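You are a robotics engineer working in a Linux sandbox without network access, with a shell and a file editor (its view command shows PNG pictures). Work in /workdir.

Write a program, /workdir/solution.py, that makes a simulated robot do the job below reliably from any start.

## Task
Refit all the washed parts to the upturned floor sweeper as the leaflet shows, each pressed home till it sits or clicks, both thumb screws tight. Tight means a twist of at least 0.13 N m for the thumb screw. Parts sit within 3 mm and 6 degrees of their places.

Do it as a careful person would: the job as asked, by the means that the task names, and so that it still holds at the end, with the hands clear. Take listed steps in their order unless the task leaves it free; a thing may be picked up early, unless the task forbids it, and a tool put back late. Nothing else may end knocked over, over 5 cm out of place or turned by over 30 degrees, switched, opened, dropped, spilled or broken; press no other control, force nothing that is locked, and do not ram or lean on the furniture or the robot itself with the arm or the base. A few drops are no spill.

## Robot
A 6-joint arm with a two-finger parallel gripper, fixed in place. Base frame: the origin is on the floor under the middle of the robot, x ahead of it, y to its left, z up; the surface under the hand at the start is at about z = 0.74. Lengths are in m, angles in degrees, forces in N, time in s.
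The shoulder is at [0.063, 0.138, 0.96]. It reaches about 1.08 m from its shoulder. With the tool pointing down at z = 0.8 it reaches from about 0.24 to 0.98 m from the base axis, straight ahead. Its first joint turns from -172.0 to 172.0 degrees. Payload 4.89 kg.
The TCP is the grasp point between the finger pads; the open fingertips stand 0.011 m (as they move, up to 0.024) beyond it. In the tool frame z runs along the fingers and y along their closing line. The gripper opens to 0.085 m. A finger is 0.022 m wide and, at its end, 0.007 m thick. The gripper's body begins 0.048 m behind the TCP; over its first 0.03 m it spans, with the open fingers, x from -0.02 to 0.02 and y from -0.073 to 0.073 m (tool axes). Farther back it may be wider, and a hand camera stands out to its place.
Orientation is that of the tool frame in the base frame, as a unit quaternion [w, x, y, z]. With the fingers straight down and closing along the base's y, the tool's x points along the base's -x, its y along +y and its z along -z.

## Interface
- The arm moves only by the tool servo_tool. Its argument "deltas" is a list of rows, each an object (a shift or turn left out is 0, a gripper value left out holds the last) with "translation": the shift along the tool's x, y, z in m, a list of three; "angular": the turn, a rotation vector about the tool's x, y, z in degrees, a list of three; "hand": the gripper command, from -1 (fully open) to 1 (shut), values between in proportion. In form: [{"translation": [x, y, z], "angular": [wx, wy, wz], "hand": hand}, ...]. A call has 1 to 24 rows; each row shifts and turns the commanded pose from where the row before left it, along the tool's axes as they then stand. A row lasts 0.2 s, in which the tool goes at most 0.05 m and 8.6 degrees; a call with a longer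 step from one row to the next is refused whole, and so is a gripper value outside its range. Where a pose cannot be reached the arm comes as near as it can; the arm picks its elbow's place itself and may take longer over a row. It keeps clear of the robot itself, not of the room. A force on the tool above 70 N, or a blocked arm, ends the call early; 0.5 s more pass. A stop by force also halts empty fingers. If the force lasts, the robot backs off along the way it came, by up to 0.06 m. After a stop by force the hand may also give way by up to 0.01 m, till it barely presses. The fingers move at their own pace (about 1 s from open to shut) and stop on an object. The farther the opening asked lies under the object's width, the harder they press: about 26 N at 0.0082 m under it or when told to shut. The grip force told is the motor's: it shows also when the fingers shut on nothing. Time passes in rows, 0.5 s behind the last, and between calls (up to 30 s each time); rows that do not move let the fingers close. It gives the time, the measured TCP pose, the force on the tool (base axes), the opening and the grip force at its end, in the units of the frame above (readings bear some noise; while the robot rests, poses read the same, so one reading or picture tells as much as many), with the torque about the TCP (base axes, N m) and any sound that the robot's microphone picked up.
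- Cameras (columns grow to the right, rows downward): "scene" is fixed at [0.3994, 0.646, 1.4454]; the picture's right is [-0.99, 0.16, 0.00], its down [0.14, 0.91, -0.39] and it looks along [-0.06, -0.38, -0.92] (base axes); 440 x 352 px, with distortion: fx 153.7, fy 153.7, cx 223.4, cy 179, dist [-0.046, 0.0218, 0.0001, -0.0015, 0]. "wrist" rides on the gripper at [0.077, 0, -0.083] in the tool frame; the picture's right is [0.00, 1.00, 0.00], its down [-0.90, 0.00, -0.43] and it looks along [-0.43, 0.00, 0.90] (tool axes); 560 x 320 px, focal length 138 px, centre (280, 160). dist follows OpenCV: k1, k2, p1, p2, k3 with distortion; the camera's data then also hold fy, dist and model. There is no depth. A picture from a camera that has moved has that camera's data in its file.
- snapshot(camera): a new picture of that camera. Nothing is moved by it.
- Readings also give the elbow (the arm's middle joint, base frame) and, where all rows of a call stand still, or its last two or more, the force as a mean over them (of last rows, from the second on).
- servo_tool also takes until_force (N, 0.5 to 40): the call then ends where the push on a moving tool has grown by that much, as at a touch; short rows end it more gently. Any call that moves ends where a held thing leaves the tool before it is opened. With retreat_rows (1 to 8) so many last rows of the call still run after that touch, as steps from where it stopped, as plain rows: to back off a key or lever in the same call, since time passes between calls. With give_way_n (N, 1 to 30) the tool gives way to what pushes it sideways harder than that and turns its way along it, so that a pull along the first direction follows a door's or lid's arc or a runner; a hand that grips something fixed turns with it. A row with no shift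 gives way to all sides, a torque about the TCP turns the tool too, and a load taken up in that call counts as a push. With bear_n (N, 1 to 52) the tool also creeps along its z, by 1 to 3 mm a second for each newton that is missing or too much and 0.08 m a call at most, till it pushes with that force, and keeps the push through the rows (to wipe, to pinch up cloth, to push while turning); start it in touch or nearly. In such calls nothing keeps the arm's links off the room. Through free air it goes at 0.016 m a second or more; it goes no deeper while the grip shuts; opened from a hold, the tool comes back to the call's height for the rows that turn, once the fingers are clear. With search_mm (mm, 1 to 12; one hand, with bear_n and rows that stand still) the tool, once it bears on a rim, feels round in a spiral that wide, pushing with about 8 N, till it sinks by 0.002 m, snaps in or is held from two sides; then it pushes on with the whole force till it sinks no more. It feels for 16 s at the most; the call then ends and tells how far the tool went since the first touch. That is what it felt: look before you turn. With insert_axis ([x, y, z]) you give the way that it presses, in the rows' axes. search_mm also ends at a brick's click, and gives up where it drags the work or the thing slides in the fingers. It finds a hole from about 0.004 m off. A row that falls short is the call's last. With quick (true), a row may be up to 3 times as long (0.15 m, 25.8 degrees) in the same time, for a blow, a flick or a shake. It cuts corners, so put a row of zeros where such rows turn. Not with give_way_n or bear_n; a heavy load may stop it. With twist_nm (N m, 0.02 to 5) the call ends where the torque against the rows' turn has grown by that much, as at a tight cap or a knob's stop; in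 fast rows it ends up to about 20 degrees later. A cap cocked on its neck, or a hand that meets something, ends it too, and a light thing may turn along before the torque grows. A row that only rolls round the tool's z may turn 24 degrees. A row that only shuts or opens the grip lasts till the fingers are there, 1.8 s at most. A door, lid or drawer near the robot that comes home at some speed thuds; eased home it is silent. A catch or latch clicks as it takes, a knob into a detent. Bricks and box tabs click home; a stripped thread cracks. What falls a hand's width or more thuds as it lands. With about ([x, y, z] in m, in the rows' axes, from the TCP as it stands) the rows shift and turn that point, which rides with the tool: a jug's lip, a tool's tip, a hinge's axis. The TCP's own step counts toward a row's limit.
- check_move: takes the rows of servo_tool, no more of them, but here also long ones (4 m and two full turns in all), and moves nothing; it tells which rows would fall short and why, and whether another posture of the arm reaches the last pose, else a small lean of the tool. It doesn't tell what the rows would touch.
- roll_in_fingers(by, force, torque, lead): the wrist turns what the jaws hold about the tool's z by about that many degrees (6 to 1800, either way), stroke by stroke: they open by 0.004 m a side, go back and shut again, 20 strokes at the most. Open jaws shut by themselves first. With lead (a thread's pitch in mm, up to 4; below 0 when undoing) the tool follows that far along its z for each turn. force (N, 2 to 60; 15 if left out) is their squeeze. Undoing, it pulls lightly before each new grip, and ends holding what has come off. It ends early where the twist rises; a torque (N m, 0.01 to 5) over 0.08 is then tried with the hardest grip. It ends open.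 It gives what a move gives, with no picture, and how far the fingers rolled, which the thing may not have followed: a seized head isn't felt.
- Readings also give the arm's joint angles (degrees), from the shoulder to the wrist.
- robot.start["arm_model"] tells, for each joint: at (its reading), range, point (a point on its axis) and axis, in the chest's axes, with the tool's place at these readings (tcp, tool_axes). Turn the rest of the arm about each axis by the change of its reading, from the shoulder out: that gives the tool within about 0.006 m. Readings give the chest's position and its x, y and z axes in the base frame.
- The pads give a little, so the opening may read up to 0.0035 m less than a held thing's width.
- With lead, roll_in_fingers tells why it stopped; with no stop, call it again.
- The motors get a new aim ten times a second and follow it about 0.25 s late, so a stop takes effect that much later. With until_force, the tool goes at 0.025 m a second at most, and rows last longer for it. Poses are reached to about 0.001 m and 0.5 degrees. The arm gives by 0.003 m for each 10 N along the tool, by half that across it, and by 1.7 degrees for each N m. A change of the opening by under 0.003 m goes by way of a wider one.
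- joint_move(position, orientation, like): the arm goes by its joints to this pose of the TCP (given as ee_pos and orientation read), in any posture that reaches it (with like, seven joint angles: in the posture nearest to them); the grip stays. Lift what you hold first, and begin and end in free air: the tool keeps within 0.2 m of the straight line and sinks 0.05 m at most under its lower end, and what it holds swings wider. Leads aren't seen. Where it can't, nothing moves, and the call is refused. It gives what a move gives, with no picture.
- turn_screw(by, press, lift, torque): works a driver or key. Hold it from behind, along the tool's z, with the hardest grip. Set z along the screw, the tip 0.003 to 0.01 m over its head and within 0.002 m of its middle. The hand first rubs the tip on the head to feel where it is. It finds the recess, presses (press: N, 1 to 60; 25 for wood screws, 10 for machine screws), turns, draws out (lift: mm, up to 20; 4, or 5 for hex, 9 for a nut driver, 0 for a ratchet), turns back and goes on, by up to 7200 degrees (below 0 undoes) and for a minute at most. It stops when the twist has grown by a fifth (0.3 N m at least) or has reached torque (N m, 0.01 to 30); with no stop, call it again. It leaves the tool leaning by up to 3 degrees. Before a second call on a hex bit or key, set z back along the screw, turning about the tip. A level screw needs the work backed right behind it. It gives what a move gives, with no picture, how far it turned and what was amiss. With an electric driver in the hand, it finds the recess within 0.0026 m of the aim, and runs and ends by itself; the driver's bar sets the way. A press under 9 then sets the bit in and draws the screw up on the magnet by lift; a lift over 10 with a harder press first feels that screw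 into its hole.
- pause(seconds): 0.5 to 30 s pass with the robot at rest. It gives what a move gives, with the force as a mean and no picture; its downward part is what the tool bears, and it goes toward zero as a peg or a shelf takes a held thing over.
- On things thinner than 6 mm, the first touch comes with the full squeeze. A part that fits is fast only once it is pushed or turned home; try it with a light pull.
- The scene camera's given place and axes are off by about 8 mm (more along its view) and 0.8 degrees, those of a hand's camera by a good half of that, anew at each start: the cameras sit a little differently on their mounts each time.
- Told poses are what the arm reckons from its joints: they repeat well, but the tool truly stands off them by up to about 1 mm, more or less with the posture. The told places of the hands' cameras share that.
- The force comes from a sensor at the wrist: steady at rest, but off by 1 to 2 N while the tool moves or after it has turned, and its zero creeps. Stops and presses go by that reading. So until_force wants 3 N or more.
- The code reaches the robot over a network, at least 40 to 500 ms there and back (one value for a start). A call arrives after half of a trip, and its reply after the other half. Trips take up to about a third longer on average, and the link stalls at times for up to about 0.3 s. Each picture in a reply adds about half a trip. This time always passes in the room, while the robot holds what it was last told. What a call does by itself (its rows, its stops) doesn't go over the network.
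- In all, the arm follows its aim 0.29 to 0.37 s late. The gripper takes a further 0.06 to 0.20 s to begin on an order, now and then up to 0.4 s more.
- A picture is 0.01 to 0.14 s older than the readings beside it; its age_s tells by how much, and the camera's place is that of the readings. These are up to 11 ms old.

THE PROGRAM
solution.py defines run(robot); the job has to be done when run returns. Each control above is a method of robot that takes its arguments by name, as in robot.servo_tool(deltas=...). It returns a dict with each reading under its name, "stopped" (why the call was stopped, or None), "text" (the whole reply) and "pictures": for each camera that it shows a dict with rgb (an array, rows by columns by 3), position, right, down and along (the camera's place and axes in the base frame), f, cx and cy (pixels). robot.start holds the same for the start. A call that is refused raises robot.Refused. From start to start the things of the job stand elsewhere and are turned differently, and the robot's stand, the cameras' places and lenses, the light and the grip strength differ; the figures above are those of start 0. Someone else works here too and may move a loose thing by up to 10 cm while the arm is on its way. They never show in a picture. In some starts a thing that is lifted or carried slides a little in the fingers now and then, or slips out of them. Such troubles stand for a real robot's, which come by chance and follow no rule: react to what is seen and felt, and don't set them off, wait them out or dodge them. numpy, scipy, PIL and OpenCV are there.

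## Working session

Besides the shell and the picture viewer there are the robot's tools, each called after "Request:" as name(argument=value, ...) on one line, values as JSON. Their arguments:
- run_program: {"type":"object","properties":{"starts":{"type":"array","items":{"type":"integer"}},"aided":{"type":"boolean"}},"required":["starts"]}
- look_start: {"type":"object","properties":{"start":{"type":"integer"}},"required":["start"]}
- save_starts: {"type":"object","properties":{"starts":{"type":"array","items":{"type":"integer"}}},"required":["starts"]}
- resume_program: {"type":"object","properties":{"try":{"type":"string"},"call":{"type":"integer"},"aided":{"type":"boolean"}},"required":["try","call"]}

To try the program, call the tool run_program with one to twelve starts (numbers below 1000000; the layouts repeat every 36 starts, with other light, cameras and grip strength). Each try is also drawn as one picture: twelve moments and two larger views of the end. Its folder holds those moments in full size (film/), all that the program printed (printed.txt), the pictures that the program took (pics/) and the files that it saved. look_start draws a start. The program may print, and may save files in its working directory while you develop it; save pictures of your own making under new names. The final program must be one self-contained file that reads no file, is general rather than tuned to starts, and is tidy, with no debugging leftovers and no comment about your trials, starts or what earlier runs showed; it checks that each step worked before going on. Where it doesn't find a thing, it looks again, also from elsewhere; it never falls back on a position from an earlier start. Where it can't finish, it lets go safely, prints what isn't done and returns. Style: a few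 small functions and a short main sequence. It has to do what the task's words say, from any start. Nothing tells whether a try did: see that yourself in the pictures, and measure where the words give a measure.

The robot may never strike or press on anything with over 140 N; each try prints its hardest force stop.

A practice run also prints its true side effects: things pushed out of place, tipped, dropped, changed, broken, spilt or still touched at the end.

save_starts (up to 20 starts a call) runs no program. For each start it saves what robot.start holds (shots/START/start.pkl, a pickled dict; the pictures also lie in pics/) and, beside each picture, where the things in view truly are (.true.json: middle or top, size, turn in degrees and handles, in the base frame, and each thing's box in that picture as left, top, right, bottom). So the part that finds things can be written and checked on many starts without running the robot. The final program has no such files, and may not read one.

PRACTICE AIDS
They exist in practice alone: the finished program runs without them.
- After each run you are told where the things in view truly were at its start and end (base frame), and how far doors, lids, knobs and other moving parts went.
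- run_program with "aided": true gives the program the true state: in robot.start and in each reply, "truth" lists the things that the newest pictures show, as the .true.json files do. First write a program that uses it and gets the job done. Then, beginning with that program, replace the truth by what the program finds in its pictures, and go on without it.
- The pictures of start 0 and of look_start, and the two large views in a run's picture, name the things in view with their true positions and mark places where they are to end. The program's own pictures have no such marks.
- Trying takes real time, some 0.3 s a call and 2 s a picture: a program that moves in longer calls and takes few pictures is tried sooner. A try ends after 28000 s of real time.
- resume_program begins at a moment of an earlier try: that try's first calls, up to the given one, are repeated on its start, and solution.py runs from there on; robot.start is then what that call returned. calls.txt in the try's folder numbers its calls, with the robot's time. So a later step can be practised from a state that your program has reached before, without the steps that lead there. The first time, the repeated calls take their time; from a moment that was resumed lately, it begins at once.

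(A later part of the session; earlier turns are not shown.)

```bash
cd /workdir && cat src/30_vision.py src/35_find.py
```

```text
# ---------------------------------------------------------------- pictures

def grid(*axes):
    return np.stack(np.meshgrid(*axes, indexing='ij'), -1).reshape(-1, len(axes)).astype(float)


def sample(image, pixels, outside=0.0, method=cv2.INTER_LINEAR):
    where = pixels.reshape(-1, pixels.shape[-2], 2).astype(np.float32)
    values = cv2.remap(image, where, None, method, borderValue=(outside,) * 4)
    return values.reshape(pixels.shape[:-1] + image.shape[2:])


@lru_cache(maxsize=None)
def colour_table():
    """For each of 64 x 64 x 64 shades, the chance that it is each of the colours."""
    shades = grid(*[np.arange(1.5, 256, 4)] * 3)
    lines = [np.vstack([np.linspace(a, b, 40) for a, b in zip(ramp, ramp[1:])]) for ramp in RAMPS.values()]
    off = np.stack([cKDTree(line).query(shades)[0] for line in lines], 1)
    odds = (1 + (off / (5 + 0.06 * shades.max(1, keepdims=True))) ** 2) ** -3
    chances = odds / (odds.sum(1, keepdims=True) + 0.002)
    dark_light = np.c_[105 - shades.mean(1), shades.mean(1) - 45].clip(0, 30) / 30
    return np.c_[chances, chances[:, [COLOURS.index('steel')]] * dark_light].astype(np.float32)


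class Lens:
    """What is learnt about a camera: how it sits on its mount, and its colour cast."""

    def __init__(self):
        self.mount, self.tint = np.eye(4), np.ones(3)


class View:
    """A picture with the camera's pose and the hand's."""

    def __init__(self, picture, lens, tool=None, opening=85.0):
        self.rgb, self.lens, self.tool = picture['rgb'], lens, tool
        self.hand = hand_shape(round(opening))
        self.told = np.eye(4)
        axes = np.array([picture['right'], picture['down'], picture['along']]).T
        self.told[:3, :3] = Rotation.from_matrix(axes).as_matrix()
        self.told[:3, 3] = 1000 * np.array(picture['position'])
        self.f, self.centre = picture['f'], np.array([picture['cx'], picture['cy']]) - 0.5
        self.dist = picture.get('dist', (0, 0))
        self.smooth = cv2.GaussianBlur(self.rgb.astype(np.float32), (0, 0), 0.7)

    @property
    def camera(self):
        return self.told @ self.lens.mount

    def pixels(self, points):
        """Where points, given before the camera, lie in the picture."""
        q = points[..., :2] / np.maximum(points[..., 2:], 1.0)
        if self.dist[0]:
            r2 = (q ** 2).sum(-1, keepdims=True)
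            q = q * (1 + self.dist[0] * r2 + self.dist[1] * r2 ** 2)
        return q * self.f + self.centre

    def project(self, points):
        return self.pixels(apply(inv(self.camera), points))

    def rays(self, pixels):
        return np.c_[(pixels - self.centre) / self.f, np.ones(len(pixels))]

    def inside(self, pixels, margin=3):
        return ((pixels > margin) & (pixels < np.array(self.rgb.shape[1::-1]) - 1 - margin)).all(-1)

    def chances(self, values):
        """The chance of each colour for these pixel values."""
        return colour_table()[(values / (4 * self.lens.tint)).astype(int).clip(0, 63) @ (4096, 64, 1)]

    def covered(self, things=(), colour=None):
        """The mask of pixels covered by the hand and by these (shape, pose) pairs, or by their pieces of one colour."""
        mask = np.zeros(self.rgb.shape[:2], np.uint8)
        for shape, T in list(things) + ([] if self.tool is None else [(self.hand, self.tool)]):
            local = inv(self.camera) @ T
            for corners, own in zip(shape.solids, shape.colours):
                q = self.pixels(in_front(apply(local, corners))).round().astype(np.int32)
                if len(q) and colour in (None, own):
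                    cv2.fillConvexPoly(mask, cv2.convexHull(q), 1)
        return cv2.dilate(mask, np.ones((5, 5))) > 0


def in_front(corners, near=10.0):
    """The corners of a convex solid once all that lies behind the camera is cut off."""
    front, back = corners[corners[:, 2] > near], corners[corners[:, 2] <= near, None]
    cuts = front + (back - front) * (front[:, 2:] - near) / (front - back)[..., 2:]
    return np.vstack([front, cuts.reshape(-1, 3)])


# ---------------------------------------------------------------- fitting shapes to their edges

def visible_edges(shape, T, view, others):
    """The shape's edge points that show in the view, their pixels and normals, and the colours and faces on both sides."""
    local = inv(view.camera) @ T
    points, to_eye = apply(local, shape.points), inv(local)[:3, 3] - shape.points
    front_a, front_b = (shape.face_a * to_eye).sum(1) > 0, (shape.face_b * to_eye).sum(1) > 0
    pixels = view.pixels(points)
    index = np.flatnonzero((front_a | front_b) & (points[:, 2] > 20) & view.inside(pixels))
    points, pixels = points[index], pixels[index]
    along = unit(view.pixels(points + 0.1 * shape.tangents[index] @ local[:3, :3].T) - pixels)
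    normals = along[:, ::-1] * (1, -1)
    casts = [shape.cast(local, view.rays(pixels + s * 0.2 * normals)) for s in SIDES]
    depths, colours, faces = (np.stack(both, 1) for both in zip(*casts))
    rise = np.diff(faces @ T[2, :3])[:, 0]
    keep = np.flatnonzero(((colours[:, 0] != colours[:, 1]) | (abs(rise) > 0.7) & (colours[:, 0] >= 0))
                          & (shape.cast(local, view.rays(pixels))[0] > points[:, 2] - 0.1))
    for (other, place, slack), s in product([(view.hand, view.tool, 15)] + [(*o, -3) for o in others], SIDES):
        depth = other.screen(inv(view.camera) @ place, view.rays(pixels[keep] + s * 2.5 * normals[keep]))
        keep = keep[depth > points[keep, 2] + slack]
    return shape.points[index[keep]], pixels[keep], normals[keep], colours[keep], rise[keep]


def measure_edges(shape, T, view, others, reach):
    """Where the edges truly lie: the points, their normals and pixels in the picture, and how clearly each shows."""
    points, pixels, normals, colours, rise = visible_edges(shape, T, view, others)
    if not len(points):
        return points, normals, pixels, rise
    steps = np.arange(-reach - 2, reach + 2.01, 0.5)
    line = pixels[:, None] + normals[:, None] * steps[:, None]
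    across = normals[:, None, ::-1] * (1, -1)
    profile = sum(sample(view.smooth, line + k * across, method=cv2.INTER_CUBIC) for k in (-0.8, 0, 0.8)) / 3
    by_hue = np.isin(colours, [COLOURS.index('white'), COLOURS.index('yellow')]).all(1) & (colours[:, 0] != colours[:, 1])
    signal = profile - by_hue[:, None, None] * profile[..., :1]
    slope, rows = norm(signal[:, 5:-3] - signal[:, 3:-5]), np.arange(len(points))
    chances = view.chances(profile)
    first, second = (chances[rows, :, c] * (c >= 0)[:, None] for c in colours.T)
    change = np.maximum(first[:, :-8] - first[:, 8:], second[:, 8:] - second[:, :-8])
    crease, black = colours[:, :1] == colours[:, 1:], colours == COLOURS.index('black')
    lighter = np.where(crease, rise[:, None], -np.diff(1.0 * black)) * (profile[:, 6:-2] - profile[:, 2:-6]).sum(2) > 0
    own = np.where(crease, np.sqrt(first[:, :-8] * second[:, 8:]), np.where(black[:, :1], first[:, :-8], second[:, 8:]))
    score = np.maximum(~crease * change, 0.6 * lighter * own) * slope / (slope + 8)
    score = score[:, 1:-1] * (slope[:, 1:-1] >= slope[:, 2:]) * (slope[:, 1:-1] > slope[:, :-2])
    at = (score / (1 + 0.5 * (steps[5:-5] / reach) ** 2)).argmax(1)
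    before, peak, after = slope[rows, at], slope[rows, at + 1], slope[rows, at + 2]
    shift = steps[5:-5][at] + (0.25 * (before - after) / np.minimum(before - 2 * peak + after, -1e-6)).clip(-0.5, 0.5)
    return points, normals, pixels + normals * shift[:, None], score[rows, at].clip(0, 1)


def fit_edges(shape, T, views, slack, reaches, others=(), pivot=None, lens=None):
    """Refine a pose, and the mount of `lens` if given; gives the pose and the share of edges that bear it out.

    `slack` says how far the pose may shift along and turn about the axes of `pivot`.
    """
    x = np.zeros(6 if lens is None else 12)
    pivot = pose(*apply(T, shape.middle)) if pivot is None else pivot
    mount = views[0].lens.mount

    def placed(x):
        if lens is not None:
            lens.mount = mount @ pose(*10 * x[6:])
        return pivot @ pose(*x[:6] * slack) @ inv(pivot) @ T

    def misses(x):
        P = placed(x)
        return np.concatenate([((v.project(apply(P, p)) - q) * n).sum(1) for v, (p, n, q, _) in zip(views, seen)])

    for reach in reaches:
        seen = [measure_edges(shape, placed(x), view, others, reach) for view in views]
        clear = np.concatenate([edges[3] for edges in seen])
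        slopes = np.stack([misses(x + 0.005 * e) - misses(x - 0.005 * e) for e in np.eye(len(x))], 1) * 100
        miss = misses(x)
        for scale in reach * np.array([0.6, 0.4, 0.3, 0.2, 0.2, 0.2]):
            weighted = slopes.T * clear ** 2 / (1 + (miss / scale) ** 2)
            step = np.linalg.solve(weighted @ slopes + np.eye(len(x)), -weighted @ miss - x)
            x, miss = x + step, miss + slopes @ step
    return placed(x), ((abs(miss) < 0.7) & (clear > 0.15)).sum() / (len(miss) + 5)
# ---------------------------------------------------------------- finding things

CELL = 4.0


def sweeper_pattern():
    points = grid(np.arange(-140, 141, 14), np.arange(-134, 141, 14), [0])
    points = points[norm(points) < 143]
    return points, np.any([(abs(points[:, 0] - x) < w / 2) & (abs(points[:, 1] - y) < d / 2) for w, d, x, y, _ in POCKETS], 0)


def leaflet_pattern():
    points = grid(np.linspace(-201, 201, 31), np.arange(8, 260, 14), [0])
    dark = np.any([norm(points - (u, v, 0)) < r for u, v, r in LEAFLET_PICTURES], 0)
    return apply(SHEET, points), dark


def match_pattern(pattern, views, centre, span, yaws, step):
    """How well a light and dark pattern matches the views at best, and its pose then, on the level of `centre`."""
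    points, dark = pattern
    shades = [np.where(v.covered(), -1, np.sqrt(cv2.blur(v.smooth.min(2), (2, 2)))).astype(np.float32) for v in views]
    best = (-1.0, None)
    for _ in range(2):
        places = centre + grid(*[np.arange(-span, span + 1, step)] * 2, [0])
        for yaw in yaws:
            world, scores = (places[:, None] + apply(pose(rz=yaw), points)).astype(np.float32), 0
            for view, shade in zip(views, shades):
                seen = sample(shade, view.project(world), -1, cv2.INTER_NEAREST)
                valid = seen >= 0
                count = valid.sum(1, keepdims=True) + 1e-6
                a = (seen - (seen * valid).sum(1, keepdims=True) / count) * valid
                b = ((dark * valid).sum(1, keepdims=True) / count - dark) * valid
                scores += (a * b).sum(1) / np.sqrt(((a * a).sum(1) + count[:, 0]) * len(dark) * dark.var()) / len(views)
            if scores.max() > best[0]:
                best = (scores.max(), pose(*places[scores.argmax()], rz=yaw))
        centre, span, step, yaws = best[1][:3, 3], 1.5 * step, step / 4, yaw_of(best[1]) + np.arange(-9, 10, 1.5)
    return best


def tint_of(sweeper, views):
    """The camera's colour cast, read off the sweeper's grey plate."""
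    points, dark = sweeper_pattern()
    values = np.vstack([sample(v.smooth, v.project(apply(sweeper, points[~dark]))) for v in views])
    values = values[(values.mean(1) > 60) & (values.max(1) < 245)]
    return np.median(values / values.mean(1, keepdims=True), 0)


def ring_round(mask, width):
    return ~mask & (cv2.dilate(mask.astype(np.uint8), np.ones((2 * width + 1,) * 2)) > 0)


def likeness(shape, T, views, others=()):
    """How well the pictures bear out the shape at pose T, up to 1: its colours within its outline and not around it."""
    scores, weights = [], []
    for view in views:
        outline = view.project(apply(T, shape.corners))
        low, high = (np.clip(q, 0, np.array(view.rgb.shape[1::-1]) - 1) for q in (outline.min(0) - 5, outline.max(0) + 5))
        step = int(np.sqrt(np.prod(high - low)) / 50) + 1
        columns, rows = (np.arange(int(a), int(b) + 1, step) for a, b in zip(low, high))
        rays = view.rays(grid(columns, rows))
        depth, colours, _ = shape.cast(inv(view.camera) @ T, rays)
        shown = ~view.covered()[rows][:, columns].T.ravel()
        for other, place in others:
            shown &= other.screen(inv(view.camera) @ place, rays) >= depth - 3
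        inner = colours >= 0
        ring = shown & ring_round(inner.reshape(len(columns), -1), 3).ravel()
        chances = view.chances(view.smooth[rows][:, columns].transpose(1, 0, 2).reshape(-1, 3))
        patches = [chances[shown & (colours == c), c] for c in set(shape.colours) - {0}]
        sizes = np.sqrt([len(p) for p in patches]) + 1e-6
        scores.append(sum(p.sum() / s for p, s in zip(patches, sizes)) / sizes.sum()
                      - chances[ring, shape.colours[0]].sum() / (ring.sum() + 1))
        weights.append(np.sqrt((shown & inner).sum()) * (shown & inner).sum() / (inner.sum() + 1))
    return np.dot(scores, weights) / (sum(weights) + 1)


def best_views(shape, T, views, hidden, count=4):
    """The nearest views in which the shape isn't hidden."""
    centre = apply(T, shape.middle)
    ranked = []
    for view in sorted(views, key=lambda v: norm(v.camera[:3, 3] - centre)):
        points = apply(inv(view.camera) @ T, shape.points[::7])
        shown = view.inside(view.pixels(points))
        for other, place in [(view.hand, view.tool), *hidden]:
            shown &= other.screen(inv(view.camera) @ place, points) > 0.97
        if shown.mean() > 0.6:
            ranked.append(view)
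    return ranked[:count]


class Plan:
    """Several views of an area, as evidence for and against things of each colour that aren't known yet."""

    def __init__(self, views, hidden):
        self.views, self.hidden = views, hidden
        self.shown = {view: (~view.covered(hidden)).astype(np.float32) for view in views}
        self.evidence = {view: (view.chances(view.smooth).transpose(2, 0, 1).copy() - 0.35) * self.shown[view] for view in views}

    def explain(self, shape, T):
        for view, colour in product(self.views, set(shape.colours)):
            layer = self.evidence[view][colour]
            layer[view.covered([(shape, T)], colour) & (layer > 0)] = 0

    def merged(self, cells, colour):
        """The evidence for a colour at a grid of points, mostly from the views that look straight down on them."""
        total, weights = 0, 0.002
        for view in self.views:
            pixels = view.project(cells)
            weight = sample(self.shown[view], pixels) * unit(view.camera[:3, 3] - cells)[..., 2] ** 4
            total, weights = total + weight * sample(self.evidence[view][colour].clip(0) ** 0.5, pixels), weights + weight
        return (total / weights) ** 2

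    def table_outline(self, cells):
        wood = cv2.morphologyEx((self.merged(cells, 0) > 0.42).astype(np.uint8), cv2.MORPH_OPEN, np.ones((5, 5)))
        _, labels, stats, _ = cv2.connectedComponentsWithStats(wood)
        return cv2.boxPoints(cv2.minAreaRect(cells[(stats[labels, 4] > 0.1 * wood.sum()) & (wood > 0), :2].astype(np.float32)))

    def blobs(self, shape, cells, mask, count):
        """Cells over which the plainest patches of the shape's main colour show, alone or with its second colour."""
        heats = [mask * self.merged(cells + (0, 0, 0.6 * np.ptp(shape.corners[:, 2])), colour) for colour in shape.colours[:2]]
        main, second = (np.subtract(*[cv2.GaussianBlur(heat, (0, 0), k * shape.reach / CELL) for k in (0.45, 1.2)]).clip(0) for heat in heats)
        peaks = False
        for heat in (main, np.sqrt(main * second)):
            heat = heat * (heat == cv2.dilate(heat, np.ones((7, 7))))
            peaks |= heat >= max(0.01, heat.max() / 8, np.sort(heat, None)[-count])
        return cells[peaks]

    def match(self, shape, T, views, turns, shifts):
        """For each of these turns about the shape's middle, the best shift of pose T: (score, pose), the best first."""
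        centre, square = apply(T, shape.middle), grid(*[np.linspace(-1, 1, 29)] * 2, [0])
        poses = [pose(*centre, *turn) @ pose(*-centre) @ T for turn in turns]
        scores = np.zeros((len(poses), len(shifts)))
        for view in views:
            rays = apply(inv(view.camera), centre) + (shape.reach + 8) * square
            pixels = view.pixels(rays[:, None] + shifts @ view.camera[:3, :3])
            seen = {c: sample(self.evidence[view][c], pixels) for c in set(shape.colours) - {0}}
            for score, P in zip(scores, poses):
                colours = shape.cast(inv(view.camera) @ P, rays)[1]
                own, ring = colours == shape.colours[0], ring_round(colours.reshape(29, 29) >= 0, 2).ravel()
                score += sum((colours == c) @ seen[c] for c in seen) - own.sum() * seen[shape.colours[0]][ring].clip(0).mean(0)
        return sorted([(score.max(), shifted(P, *shifts[score.argmax()])) for score, P in zip(scores, poses)], key=lambda m: -m[0])

    def guesses(self, kind, point, effort):
        """Likely (score, pose) of a part near a point on its floor: upright (effort 0), on any side (1) or any way at all (2)."""
        shape, steps = SHAPES[kind], np.arange(-6, 7)
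        rests = [shifted(T, *point) for T in attitudes(kind)[:None if effort else 1]]
        views, found = best_views(shape, rests[0], self.views, self.hidden, 3), []
        for T in rests:
            for yaws, step in ((range(0, 360, 15), 2 + shape.reach / 12), (range(-9, 10, 3), 1)):
                score, T = self.match(shape, T, views, grid([0], [0], yaws), step * grid(steps, steps, [0]))[0]
            found.append((score, T))
        if effort > 1:
            turns = 30 * grid(steps, steps, steps)
            for score, T in self.match(shape, rests[0], views, turns[norm(turns) < 180], grid(*[3 * steps[::2]] * 2, 6 * steps))[:8]:
                for step in (15, 10, 5):
                    score, T = self.match(shape, T, views, step * grid(*[(-1, 0, 1)] * 3), grid(*[steps[::2]] * 3))[0]
                found.append((0.9 * score, T))
        best = max(score for score, _ in found)
        return [(score, T) for n, (score, T) in enumerate(found) if score > 2 and (n == 0 or score > best - 25)]
```

```bash
cd /workdir && cat src/40_arm.py src/50_bench.py
```

```text
# ---------------------------------------------------------------- the arm

DOWN = pose(ry=180)
AXIS = np.array([60.0, 0.0, 960.0])  # where the first two joints' axes meet
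UPPER_ARM, FOREARM, WRIST_SIDE, WRIST_OUT, WRIST_TO_TCP = 425.0, 392.0, 134.0, 100.0, 242.0


class Trouble(Exception):
    """Something didn't work."""


def bearing_of(point):
    return np.degrees(np.arctan2(point[1] - AXIS[1], point[0] - AXIS[0]))


def split(T):
    """A tool pose as its place, its lean (a level rotation vector) and its spin relative to the arm."""
    lean = swing((0, 0, -1), T[:3, 2])
    yaw = yaw_of(pose(0, 0, 0, *-lean) @ T @ DOWN)
    return np.r_[T[:3, 3], lean[:2], wrap(yaw - bearing_of(T[:3, 3]) + 13)]


def join(x, y, z, lean_x, lean_y, spin):
    return pose(x, y, z, lean_x, lean_y) @ pose(rz=spin + bearing_of((x, y)) - 13) @ DOWN


def between(A, B, step=45.0, turn=7.0):
    """Poses from after A up to B, along which the last joint doesn't wind up."""
    a, b = split(A), split(B)
    swing = abs(b[5] - a[5] + bearing_of(b) - bearing_of(a)) + norm(b[3:5] - a[3:5])
    count = int(max(norm(b[:3] - a[:3]) / step, swing / turn)) + 1
    yaws = np.linspace(a[5] + bearing_of(a), b[5] + bearing_of(b), count + 1)
    return [join(*p[:5], yaw - bearing_of(p)) for p, yaw in zip(np.linspace(a, b, count + 1), yaws)][1:]


def wrist_points(T):
    """Points along the axes of the wrist and forearm with the tool at T, or None if T is out of easy reach."""
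    wrist = T[:3, 3] - WRIST_TO_TCP * T[:3, 2] - AXIS
    if norm(wrist[:2]) < 250:
        return None
    first = np.arctan2(wrist[1], wrist[0]) - np.arcsin(WRIST_SIDE / norm(wrist[:2]))
    side = np.array([-np.sin(first), np.cos(first), 0])
    out = unit(np.cross(T[:3, 2], side))
    end = wrist - WRIST_OUT * out - WRIST_SIDE * side
    span = norm(end)
    if not 150 < span < UPPER_ARM + FOREARM - 8 or out @ T[:3, 0] > 0.96 or abs(split(T)[5]) > 172:
        return None
    along = (UPPER_ARM ** 2 - FOREARM ** 2 + span ** 2) / (2 * span)
    elbow = (end * along + np.cross(end, side) * np.sqrt(UPPER_ARM ** 2 - along ** 2)) / span
    bend = wrist - WRIST_OUT * out
    links = [(wrist + 140 * T[:3, 2], wrist - 25 * T[:3, 2]), (wrist, bend - 25 * out), (bend, end - 25 * side), (end, (end + elbow) / 2)]
    return AXIS + np.vstack([np.linspace(a, b, 7) for a, b in links])


class Arm:
    """The robot's controls in terms of poses, with its latest readings."""

    def __init__(self, robot):
        self.robot, self.lens, self.heard = robot, Lens(), ''
        self.read(robot.start)

    def read(self, reply):
        w, x, y, z = reply['orientation']
        self.T = pose(*1000 * np.array(reply['ee_pos']), *Rotation.from_quat([x, y, z, w]).as_rotvec(degrees=True))
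        self.aim, self.opening = self.T, 1000 * reply['grip_width']
        self.heard += str(reply.get('heard', ''))

    def call(self, control, **arguments):
        """Work one of the robot's controls; gives why it was stopped, or None."""
        try:
            reply = control(**arguments)
        except self.robot.Refused as refusal:
            raise Trouble(refusal) from None
        self.read(reply)
        return reply['stopped']

    def follow(self, poses, opening=None, **options):
        """Run through the poses; gives why a feeling move ended early, or None."""
        for first in range(0, len(poses), 24):
            batch = poses[first:first + 24]
            steps = [inv(A) @ B for A, B in zip([self.aim] + batch, batch)]
            rows = [{'translation': (step[:3, 3] / 1000).tolist(), 'angular': turn_of(step).tolist()} for step in steps]
            if opening is not None:
                rows[0]['hand'] = float(np.clip(1 - opening / 42.5, -1, 1))
            stopped = self.call(self.robot.servo_tool, deltas=rows, **options)
            if stopped and 'left the tool' in stopped:
                raise Trouble('it slipped out of the fingers')
            if stopped and not options:
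                raise Trouble(stopped)
            if stopped or 'bear_n' in options:
                return stopped
            lag = inv(batch[-1]) @ self.T
            self.aim = batch[-1] @ pose(*0.4 * lag[:3, 3], *0.4 * turn_of(lag)) if norm(lag[:3, 3]) < 5 else self.T
        return None

    def go(self, T, opening=None, step=45.0, **options):
        return self.follow(between(self.aim, T, step) + [T], opening, **options)

    def feel(self, T, force, step=3.0):
        """Creep to T; gives whether a push of this force stopped the hand."""
        way = (T - self.aim)[:3, 3]
        stopped = self.go(T, step=max(step, norm(way) / 22), until_force=force)
        if stopped:
            self.aim = shifted(T, *unit(way) * (unit(way) @ (self.T - T)[:3, 3]))
        return bool(stopped)

    def grip(self, opening):
        self.follow([self.aim] * 2, opening)

    def look(self):
        return View(self.robot.snapshot(camera='wrist')['pictures']['wrist'], self.lens, self.T, self.opening)
# ---------------------------------------------------------------- the bench: what stands where

SNUG = 0.03  # slack for a pose that is known to be level and on the table


class Part:
    def __init__(self, kind, T, score=1.0):
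        if kind == 'roller':
            T = pose(*T[:3, 3], rz=yaw_of(T)) @ pose(ry=-np.degrees(np.arcsin(T[2, 0])))
        self.kind, self.shape, self.T, self.score = kind, SHAPES[kind], T, score
        self.fitted, self.pressed, self.grip, self.failed, self.moves = False, False, None, [], 0

    @property
    def centre(self):
        return apply(self.T, self.shape.middle)

    @property
    def doubt(self):
        """Below 0 if the part is surely there. The larger it is, the less likely it has tipped over."""
        return SURE.get(self.kind, 0.7) + min((self.shape.reach / 140) ** 2, 0.18) * (1 - self.T[2, 2]) - self.score

    def overlaps(self, other):
        return 'tray' not in (self.kind, other.kind) and any(
            (a.shape.distance(a.T, apply(b.T, b.shape.points[::5])) < 4).mean() > 0.3 for a, b in ((self, other), (other, self)))


class Bench:
    """The arm and the things around it."""

    def __init__(self, robot):
        self.arm, self.parts, self.hunches, self.table = Arm(robot), [], [], pose(rz=-90)
        self.sweeper = self.leaflet = self.outline = self.held = self.in_hand = None

    def fixtures(self):
        return [(SWEEPER, self.sweeper), (LEAFLET, self.leaflet)]

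    def near(self, point, reach, but=None):
        """The shapes and poses of the parts within reach of a point."""
        return [(p.shape, p.T) for p in self.parts if p is not but and norm(p.T[:3, 3] - point) < reach + p.shape.radius]

    def aloft(self, points):
        """How far points stay from the table and the sweeper's body."""
        body = np.maximum(BODY.distance(self.sweeper, points), -HOLLOWS.distance(self.sweeper, points))
        return np.minimum(body, points[:, 2] - TABLE_Z)

    def room(self, shape, T, but=None):
        """How far a shape at pose T stays from the table, the sweeper and the parts."""
        points = apply(T, shape.points)
        points = points[points[:, 2] < TABLE_Z + 125]
        gaps = [[25.0], self.aloft(points)]
        for other, place in self.near(T[:3, 3], shape.radius, but):
            gaps += [other.distance(place, points), shape.distance(T, apply(place, other.corners))]
        return np.concatenate(gaps).min()

    def load(self):
        """Points all over the hand and what it holds, in the tool's frame."""
        held = [apply(self.in_hand, self.held.shape.corners)] if self.held else []
        return np.vstack([hand_shape(70).points[::3], WRIST.points[::2]] + held)

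    def off_leaflet(self, points):
        across, up, before = apply(inv(self.leaflet @ SHEET), points).T
        return norm(np.c_[abs(across) - 210, up - 300, before].clip(0)).min()

    def allows(self, T):
        """Whether the arm reaches a pose and keeps off the leaflet there."""
        wrist = wrist_points(T)
        if wrist is None or wrist[7:, 2].min() < TABLE_Z + 95:
            return False
        return self.leaflet is None or self.off_leaflet(wrist) > 52 and self.off_leaflet(apply(T, self.load())) > 6

    def clears(self, T):
        """Whether the hand and what it holds pass over the parts."""
        loads = [(self.held.shape, T @ self.in_hand)] if self.held else []
        return all(self.room(shape, place, self.held) > 2 for shape, place in loads + [(hand_shape(85), T)])

    def route(self, A, B):
        """Poses from A to B that rise over the parts and go round the leaflet."""
        if norm(split(A) - split(B)) < 15:
            return between(A, B) + [B]
        ceiling = 18 + max([TABLE_Z + PLATE + 10] + [apply(p.T, p.shape.corners)[:, 2].max() for p in self.parts if p is not self.held])
        back = -(self.table if self.leaflet is None else self.leaflet)[:2, 1]
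        for ways_in in sorted(product(range(0, 400, 70), repeat=2), key=sum):
            a, b = (shifted(T, *by * back, max(0, ceiling - apply(T, self.load())[:, 2].min())) for T, by in zip((A, B), ways_in))
            up, over, down = ([] if np.allclose(P, Q) else between(P, Q, 30 if self.held else 45) for P, Q in ((A, a), (a, b), (b, B)))
            slanting = (up if ways_in[0] else []) + (down if ways_in[1] else [])
            if all(map(self.allows, (up + over + down)[1:])) and all(map(self.clears, slanting)):
                return up + [a] + over + [b] + down + [B]
        raise Trouble('no way round the leaflet')

    def travel(self, T, opening=85):
        self.arm.follow(self.route(self.arm.aim, T), opening)

    def look_from(self, x, y, height, spin, lean=0.0):
        """A picture from over this spot, or from as near to it as the arm may go."""
        out = pose(rz=bearing_of((x, y)))[:2, :2]
        dodges = sorted(grid(range(0, -600, -20), range(-75, 76, 25), range(-40, 41, 20)), key=norm)
        poses = (join(*(x, y) + out @ by[:2], TABLE_Z + height, *-lean * out[:, 1], spin + by[2]) for by in dodges)
        self.travel(next(filter(self.allows, poses), self.arm.aim))
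        return self.arm.look()

    def find_sweeper(self):
        """Find the sweeper and the leaflet, and learn the hand camera's mount and tint on the sweeper's plate."""
        arm, pictures = self.arm, self.arm.robot.start['pictures']
        ahead = np.array([480, 250, TABLE_Z + PLATE])
        hints = [match_pattern(sweeper_pattern(), [view], ahead, 400, range(0, 360, 15), 14)
                 for view in (View(pictures['scene'], Lens()), View(pictures['wrist'], arm.lens, arm.T))]
        spots = [T[:3, 3] for _, T in sorted(hints, key=lambda hint: -hint[0])]
        for spot in spots + [apply(pose(rz=a), (600, 0, ahead[2])) for a in (40, 15, -10, 65)]:
            views = [self.look_from(*spot[:2], 260, 13)]
            score, T = match_pattern(sweeper_pattern(), views, spot, 180, range(0, 360, 15), 12)
            if score > 0.58:
                break
        else:
            raise Trouble('the sweeper is nowhere to be seen')
        x, y = T[:2, 3]
        out = pose(x, y, TABLE_Z, rz=bearing_of((x, y)) - 90)
        leaning = self.look_from(*apply(out, (0, -30, 0))[:2], 210, 13, 35)
        for spin, height, back, lean in ((-110, 150, 25, 0), (13, 110, 30, 18), (130, 150, 25, 0), (70, 115, -10, -15)):
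            arm.go(join(x, y, TABLE_Z + height, 0, 0, spin) @ pose(-back, ry=-lean))
            views.append(arm.look())
        arm.lens.tint = tint_of(T, views)
        slack = (10, 10, 0.01, 0.01, 0.01, 5)
        T, _ = fit_edges(SWEEPER, T, views, slack, (10, 8, 5, 3), lens=arm.lens)
        bare = join(*apply(T, (-70, -35, tip_depth(0))), 0, 0, 70)
        arm.go(shifted(bare, z=15), 0)
        if arm.feel(shifted(bare, z=-15), 4, 1.5):
            T[2, 3] = arm.T[2, 3] - tip_depth(0)
        self.sweeper, share = fit_edges(SWEEPER, T, views, slack, (3, 2, 2), lens=arm.lens)
        log('sweeper', share, vec(self.sweeper), vec(arm.lens.mount), arm.lens.tint)
        yaws = yaw_of(out) + np.arange(-45, 46, 9)
        self.leaflet = match_pattern(leaflet_pattern(), [leaning], apply(out, (0, 250, 0)), 220, yaws, 14)[1]
        self.table = out @ pose(rz=wrap(yaw_of(self.leaflet) - yaw_of(out)) / 2)

    def track(self, view, others=()):
        """Update the sweeper's pose, and that of the fitted parts, from a view."""
        fitted = [part for part in self.parts if part.fitted]
        shape, slack = assembly(len(fitted)), (5, 5, 0.05, 0.01, 0.01, 2)
        T, share = fit_edges(shape, self.sweeper, [view], slack, (3, 2, 1.5), others)
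        if share < 0.45:
            moved_to = match_pattern(sweeper_pattern(), [view], T[:3, 3], 120, yaw_of(T) + np.arange(-45, 46, 9), 8)[1]
            fits = [fit_edges(shape, start, [view], slack, (14, 9, 5, 3, 2, 1.5), others) for start in (self.sweeper, moved_to)]
            T, share = max((T, share + 0.1), *fits, key=lambda fit: fit[1])
        log('track', share, vec(inv(self.sweeper) @ T))
        for part in fitted:
            part.T = T @ inv(self.sweeper) @ part.T
        self.sweeper = T

    def floor(self, kind, points):
        """These points, brought to the height at which a part would rest there: on the sweeper, the tray or the table."""
        points = points * (1, 1, 0) + (0, 0, TABLE_Z)
        stands = [(SWEEPER, self.sweeper, PLATE)] + [(p.shape, p.T, IN_TRAY.get(kind, 20)) for p in self.parts if p.kind == 'tray']
        points[..., 2] += np.max([height * (shape.distance(T, points + (0, 0, 10)) < 0) for shape, T, height in stands], 0)
        return points

    def on_sweeper(self, part):
        return self.floor(part.kind, part.centre)[2] == TABLE_Z + PLATE

    def check(self, kind, T, views, but=None):
        """The part that the views show near pose T, resting or propped up by something, with a score that tells how surely."""
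        shape, fits = SHAPES[kind], [Part(kind, T, 0.0)]
        others = self.fixtures() + self.near(T[:3, 3], shape.radius + 20, but)
        views = best_views(shape, T, views, self.fixtures())
        for start, give in [(shape.settled(T, self.floor(kind, apply(T, shape.middle))[2]), SNUG), (T, 6.0)][:len(views)]:
            if give == SNUG or any(other.distance(place, apply(T, shape.points)).min() < 2 for other, place in others):
                P, share = fit_edges(shape, start, views, (10, 10, give, give, give, 15), (6, 4, 2, 1.5), others)
                sunk = max(0, -3 - self.aloft(apply(P, shape.points)).min())
                fits.append(Part(kind, P, share + likeness(shape, P, views, others) - 0.2 * (give > SNUG) - 0.04 * sunk))
        return max(fits, key=lambda part: part.score)

    def plan(self, views, but=None):
        plan = Plan(views, [(LEAFLET, self.leaflet)])
        for shape, T in [(SWEEPER, self.sweeper)] + self.near(AXIS, FAR, but):
            plan.explain(shape, T)
        return plan

    def recheck(self, part, views):
        """Update a loose part's pose from new views; gives whether it's still there."""
        guesses = self.plan(views, part).guesses(part.kind, self.floor(part.kind, part.centre), 1 + self.on_sweeper(part))
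        fits = [self.check(part.kind, T, views, part) for _, T in [(0, part.T)] + guesses]
        seen = min(fits, key=lambda fit: fit.doubt - 0.08 * (fit is fits[0]))
        log('recheck', part.kind, seen.score, vec(inv(part.T) @ seen.T), truth(self, part.kind, seen.T))
        part.score = seen.score  # log
        if seen.doubt > (0.4 if self.on_sweeper(seen) else 0.2):
            return False
        part.T = seen.T
        return True

    def missing(self):
        kinds = [step[0] for step in STEPS] + ['tray']
        return [kind for kind in SHAPES if kinds.count(kind) > sum(part.kind == kind for part in self.parts)]

    def spot(self, views, frame, width, depth):
        """Add the missing parts that the views show within so far of a frame's origin."""
        plan, xs, ys = self.plan(views), np.arange(-width, width, CELL), np.arange(-depth, depth, CELL)
        cells = apply(shifted(frame, z=TABLE_Z - frame[2, 3]), grid(xs, ys, [0])).reshape(len(xs), len(ys), 3)
        self.outline = plan.table_outline(cells) if self.outline is None else self.outline
        mask = np.reshape([cv2.pointPolygonTest(self.outline, (x, y), True) > 10 for x, y, _ in cells.reshape(-1, 3)], cells.shape[:2])
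        for effort, count, doubt in ((0, 4, -0.3), (0, 14, -0.15), (0, 14, 0), (1, 6, 0), (2, 2, 0)):
            found = []
            for kind in self.missing():
                points = plan.blobs(SHAPES[kind], self.floor(kind, cells), mask, count)
                guesses = sorted([guess for point in points for guess in plan.guesses(kind, point, effort)], key=lambda g: -g[0])
                found += [self.check(kind, T, views) for _, T in guesses[:count + 4 * effort]]
            for part in sorted(found, key=lambda p: p.doubt):
                if part.doubt < doubt and part.kind in self.missing() and not any(map(part.overlaps, self.parts)):
                    log('found', effort, part.kind, part.score, vec(part.T), truth(self, part.kind, part.T))
                    self.parts.append(part)
                    plan.explain(part.shape, part.T)
            self.hunches += [part for part in found if 0 < part.doubt < 0.35]

    def survey(self, shift=0.0):
        """Look the table over for the missing parts."""
        right = [(90, -130, 0), (380, -50, -90), (400, 190, -90), (330, 330, 90), (330, 70, 90)]
        views = [self.look_from(*apply(self.table, (x + shift, y, 0))[:2], 210, 13 + spin)
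                 for x, y, spin in [(-x, y, -spin) for x, y, spin in right[::-1]] + right]
        self.leaflet, _ = fit_edges(LEAFLET, self.leaflet, views, (10, 10, SNUG, SNUG, SNUG, 4), (6, 4, 2), [(SWEEPER, self.sweeper)])
        self.spot(views, self.table @ pose(y=90), 660, 400)

    def search(self, point):
        """Look afresh at the loose parts round a point, and for those that are missing."""
        over = pose(*point, rz=bearing_of(point))
        views = [self.look_from(*apply(over, (x, y, 0))[:2], 190, 13 + spin) for x, y, spin in ((10, -20, 80), (-10, 0, 0), (10, 20, -80))]
        for part in [p for p in self.parts if not p.fitted and p.kind != 'tray' and norm((p.centre - point)[:2]) < 120]:
            if not self.recheck(part, views):
                self.parts.remove(part)
        self.spot(views, over, 260, 260)
        self.hunches = [hunch for hunch in self.hunches if norm((hunch.centre - point)[:2]) > 40]

    def loose(self, kind):
        """The nearest loose part of this kind. If none is known, look closely at what resembled one, then all over again."""
        for tries in range(10):
            parts = [part for part in self.parts if part.kind == kind and not part.fitted]
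            hunches = [hunch for hunch in self.hunches if hunch.kind == kind and not any(map(hunch.overlaps, self.parts))]
            if parts:
                return min(parts, key=lambda part: norm(part.centre - AXIS))
            if tries in (2, 5):
                self.survey(50 * (-1) ** tries)
            elif hunches:
                self.search(min(hunches, key=lambda hunch: hunch.doubt).centre)
        raise Trouble(f'no {kind} is to be seen')

    def freedom(self, part, points):
        """How far these spots on the table are from all other things, from the table's edge and from the end of easy reach."""
        points = points * (1, 1, 0) + (0, 0, TABLE_Z + 8)
        return np.min([shape.distance(T, points) for shape, T in self.near(AXIS, FAR, part)] + [
            BODY.distance(self.sweeper, points) - 20, LEAFLET.distance(self.leaflet, points) - 40, 900 - norm((points - AXIS)[:, :2]),
            [cv2.pointPolygonTest(self.outline, tuple(point[:2]), True) for point in points]], 0)

    def free_spots(self, part):
        """Spots on the table, to either side of the sweeper, with room for this part and the hand."""
        points = apply(self.table, grid(np.arange(-480, 481, 20), np.arange(-200, 201, 20), [0]))
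        merit = self.freedom(part, points).clip(max=part.shape.radius + 60) - 0.03 * norm(points - part.centre)
        return [half[m.argmax()] for half, m in zip(np.array_split(points, 2), np.array_split(merit, 2))]
```

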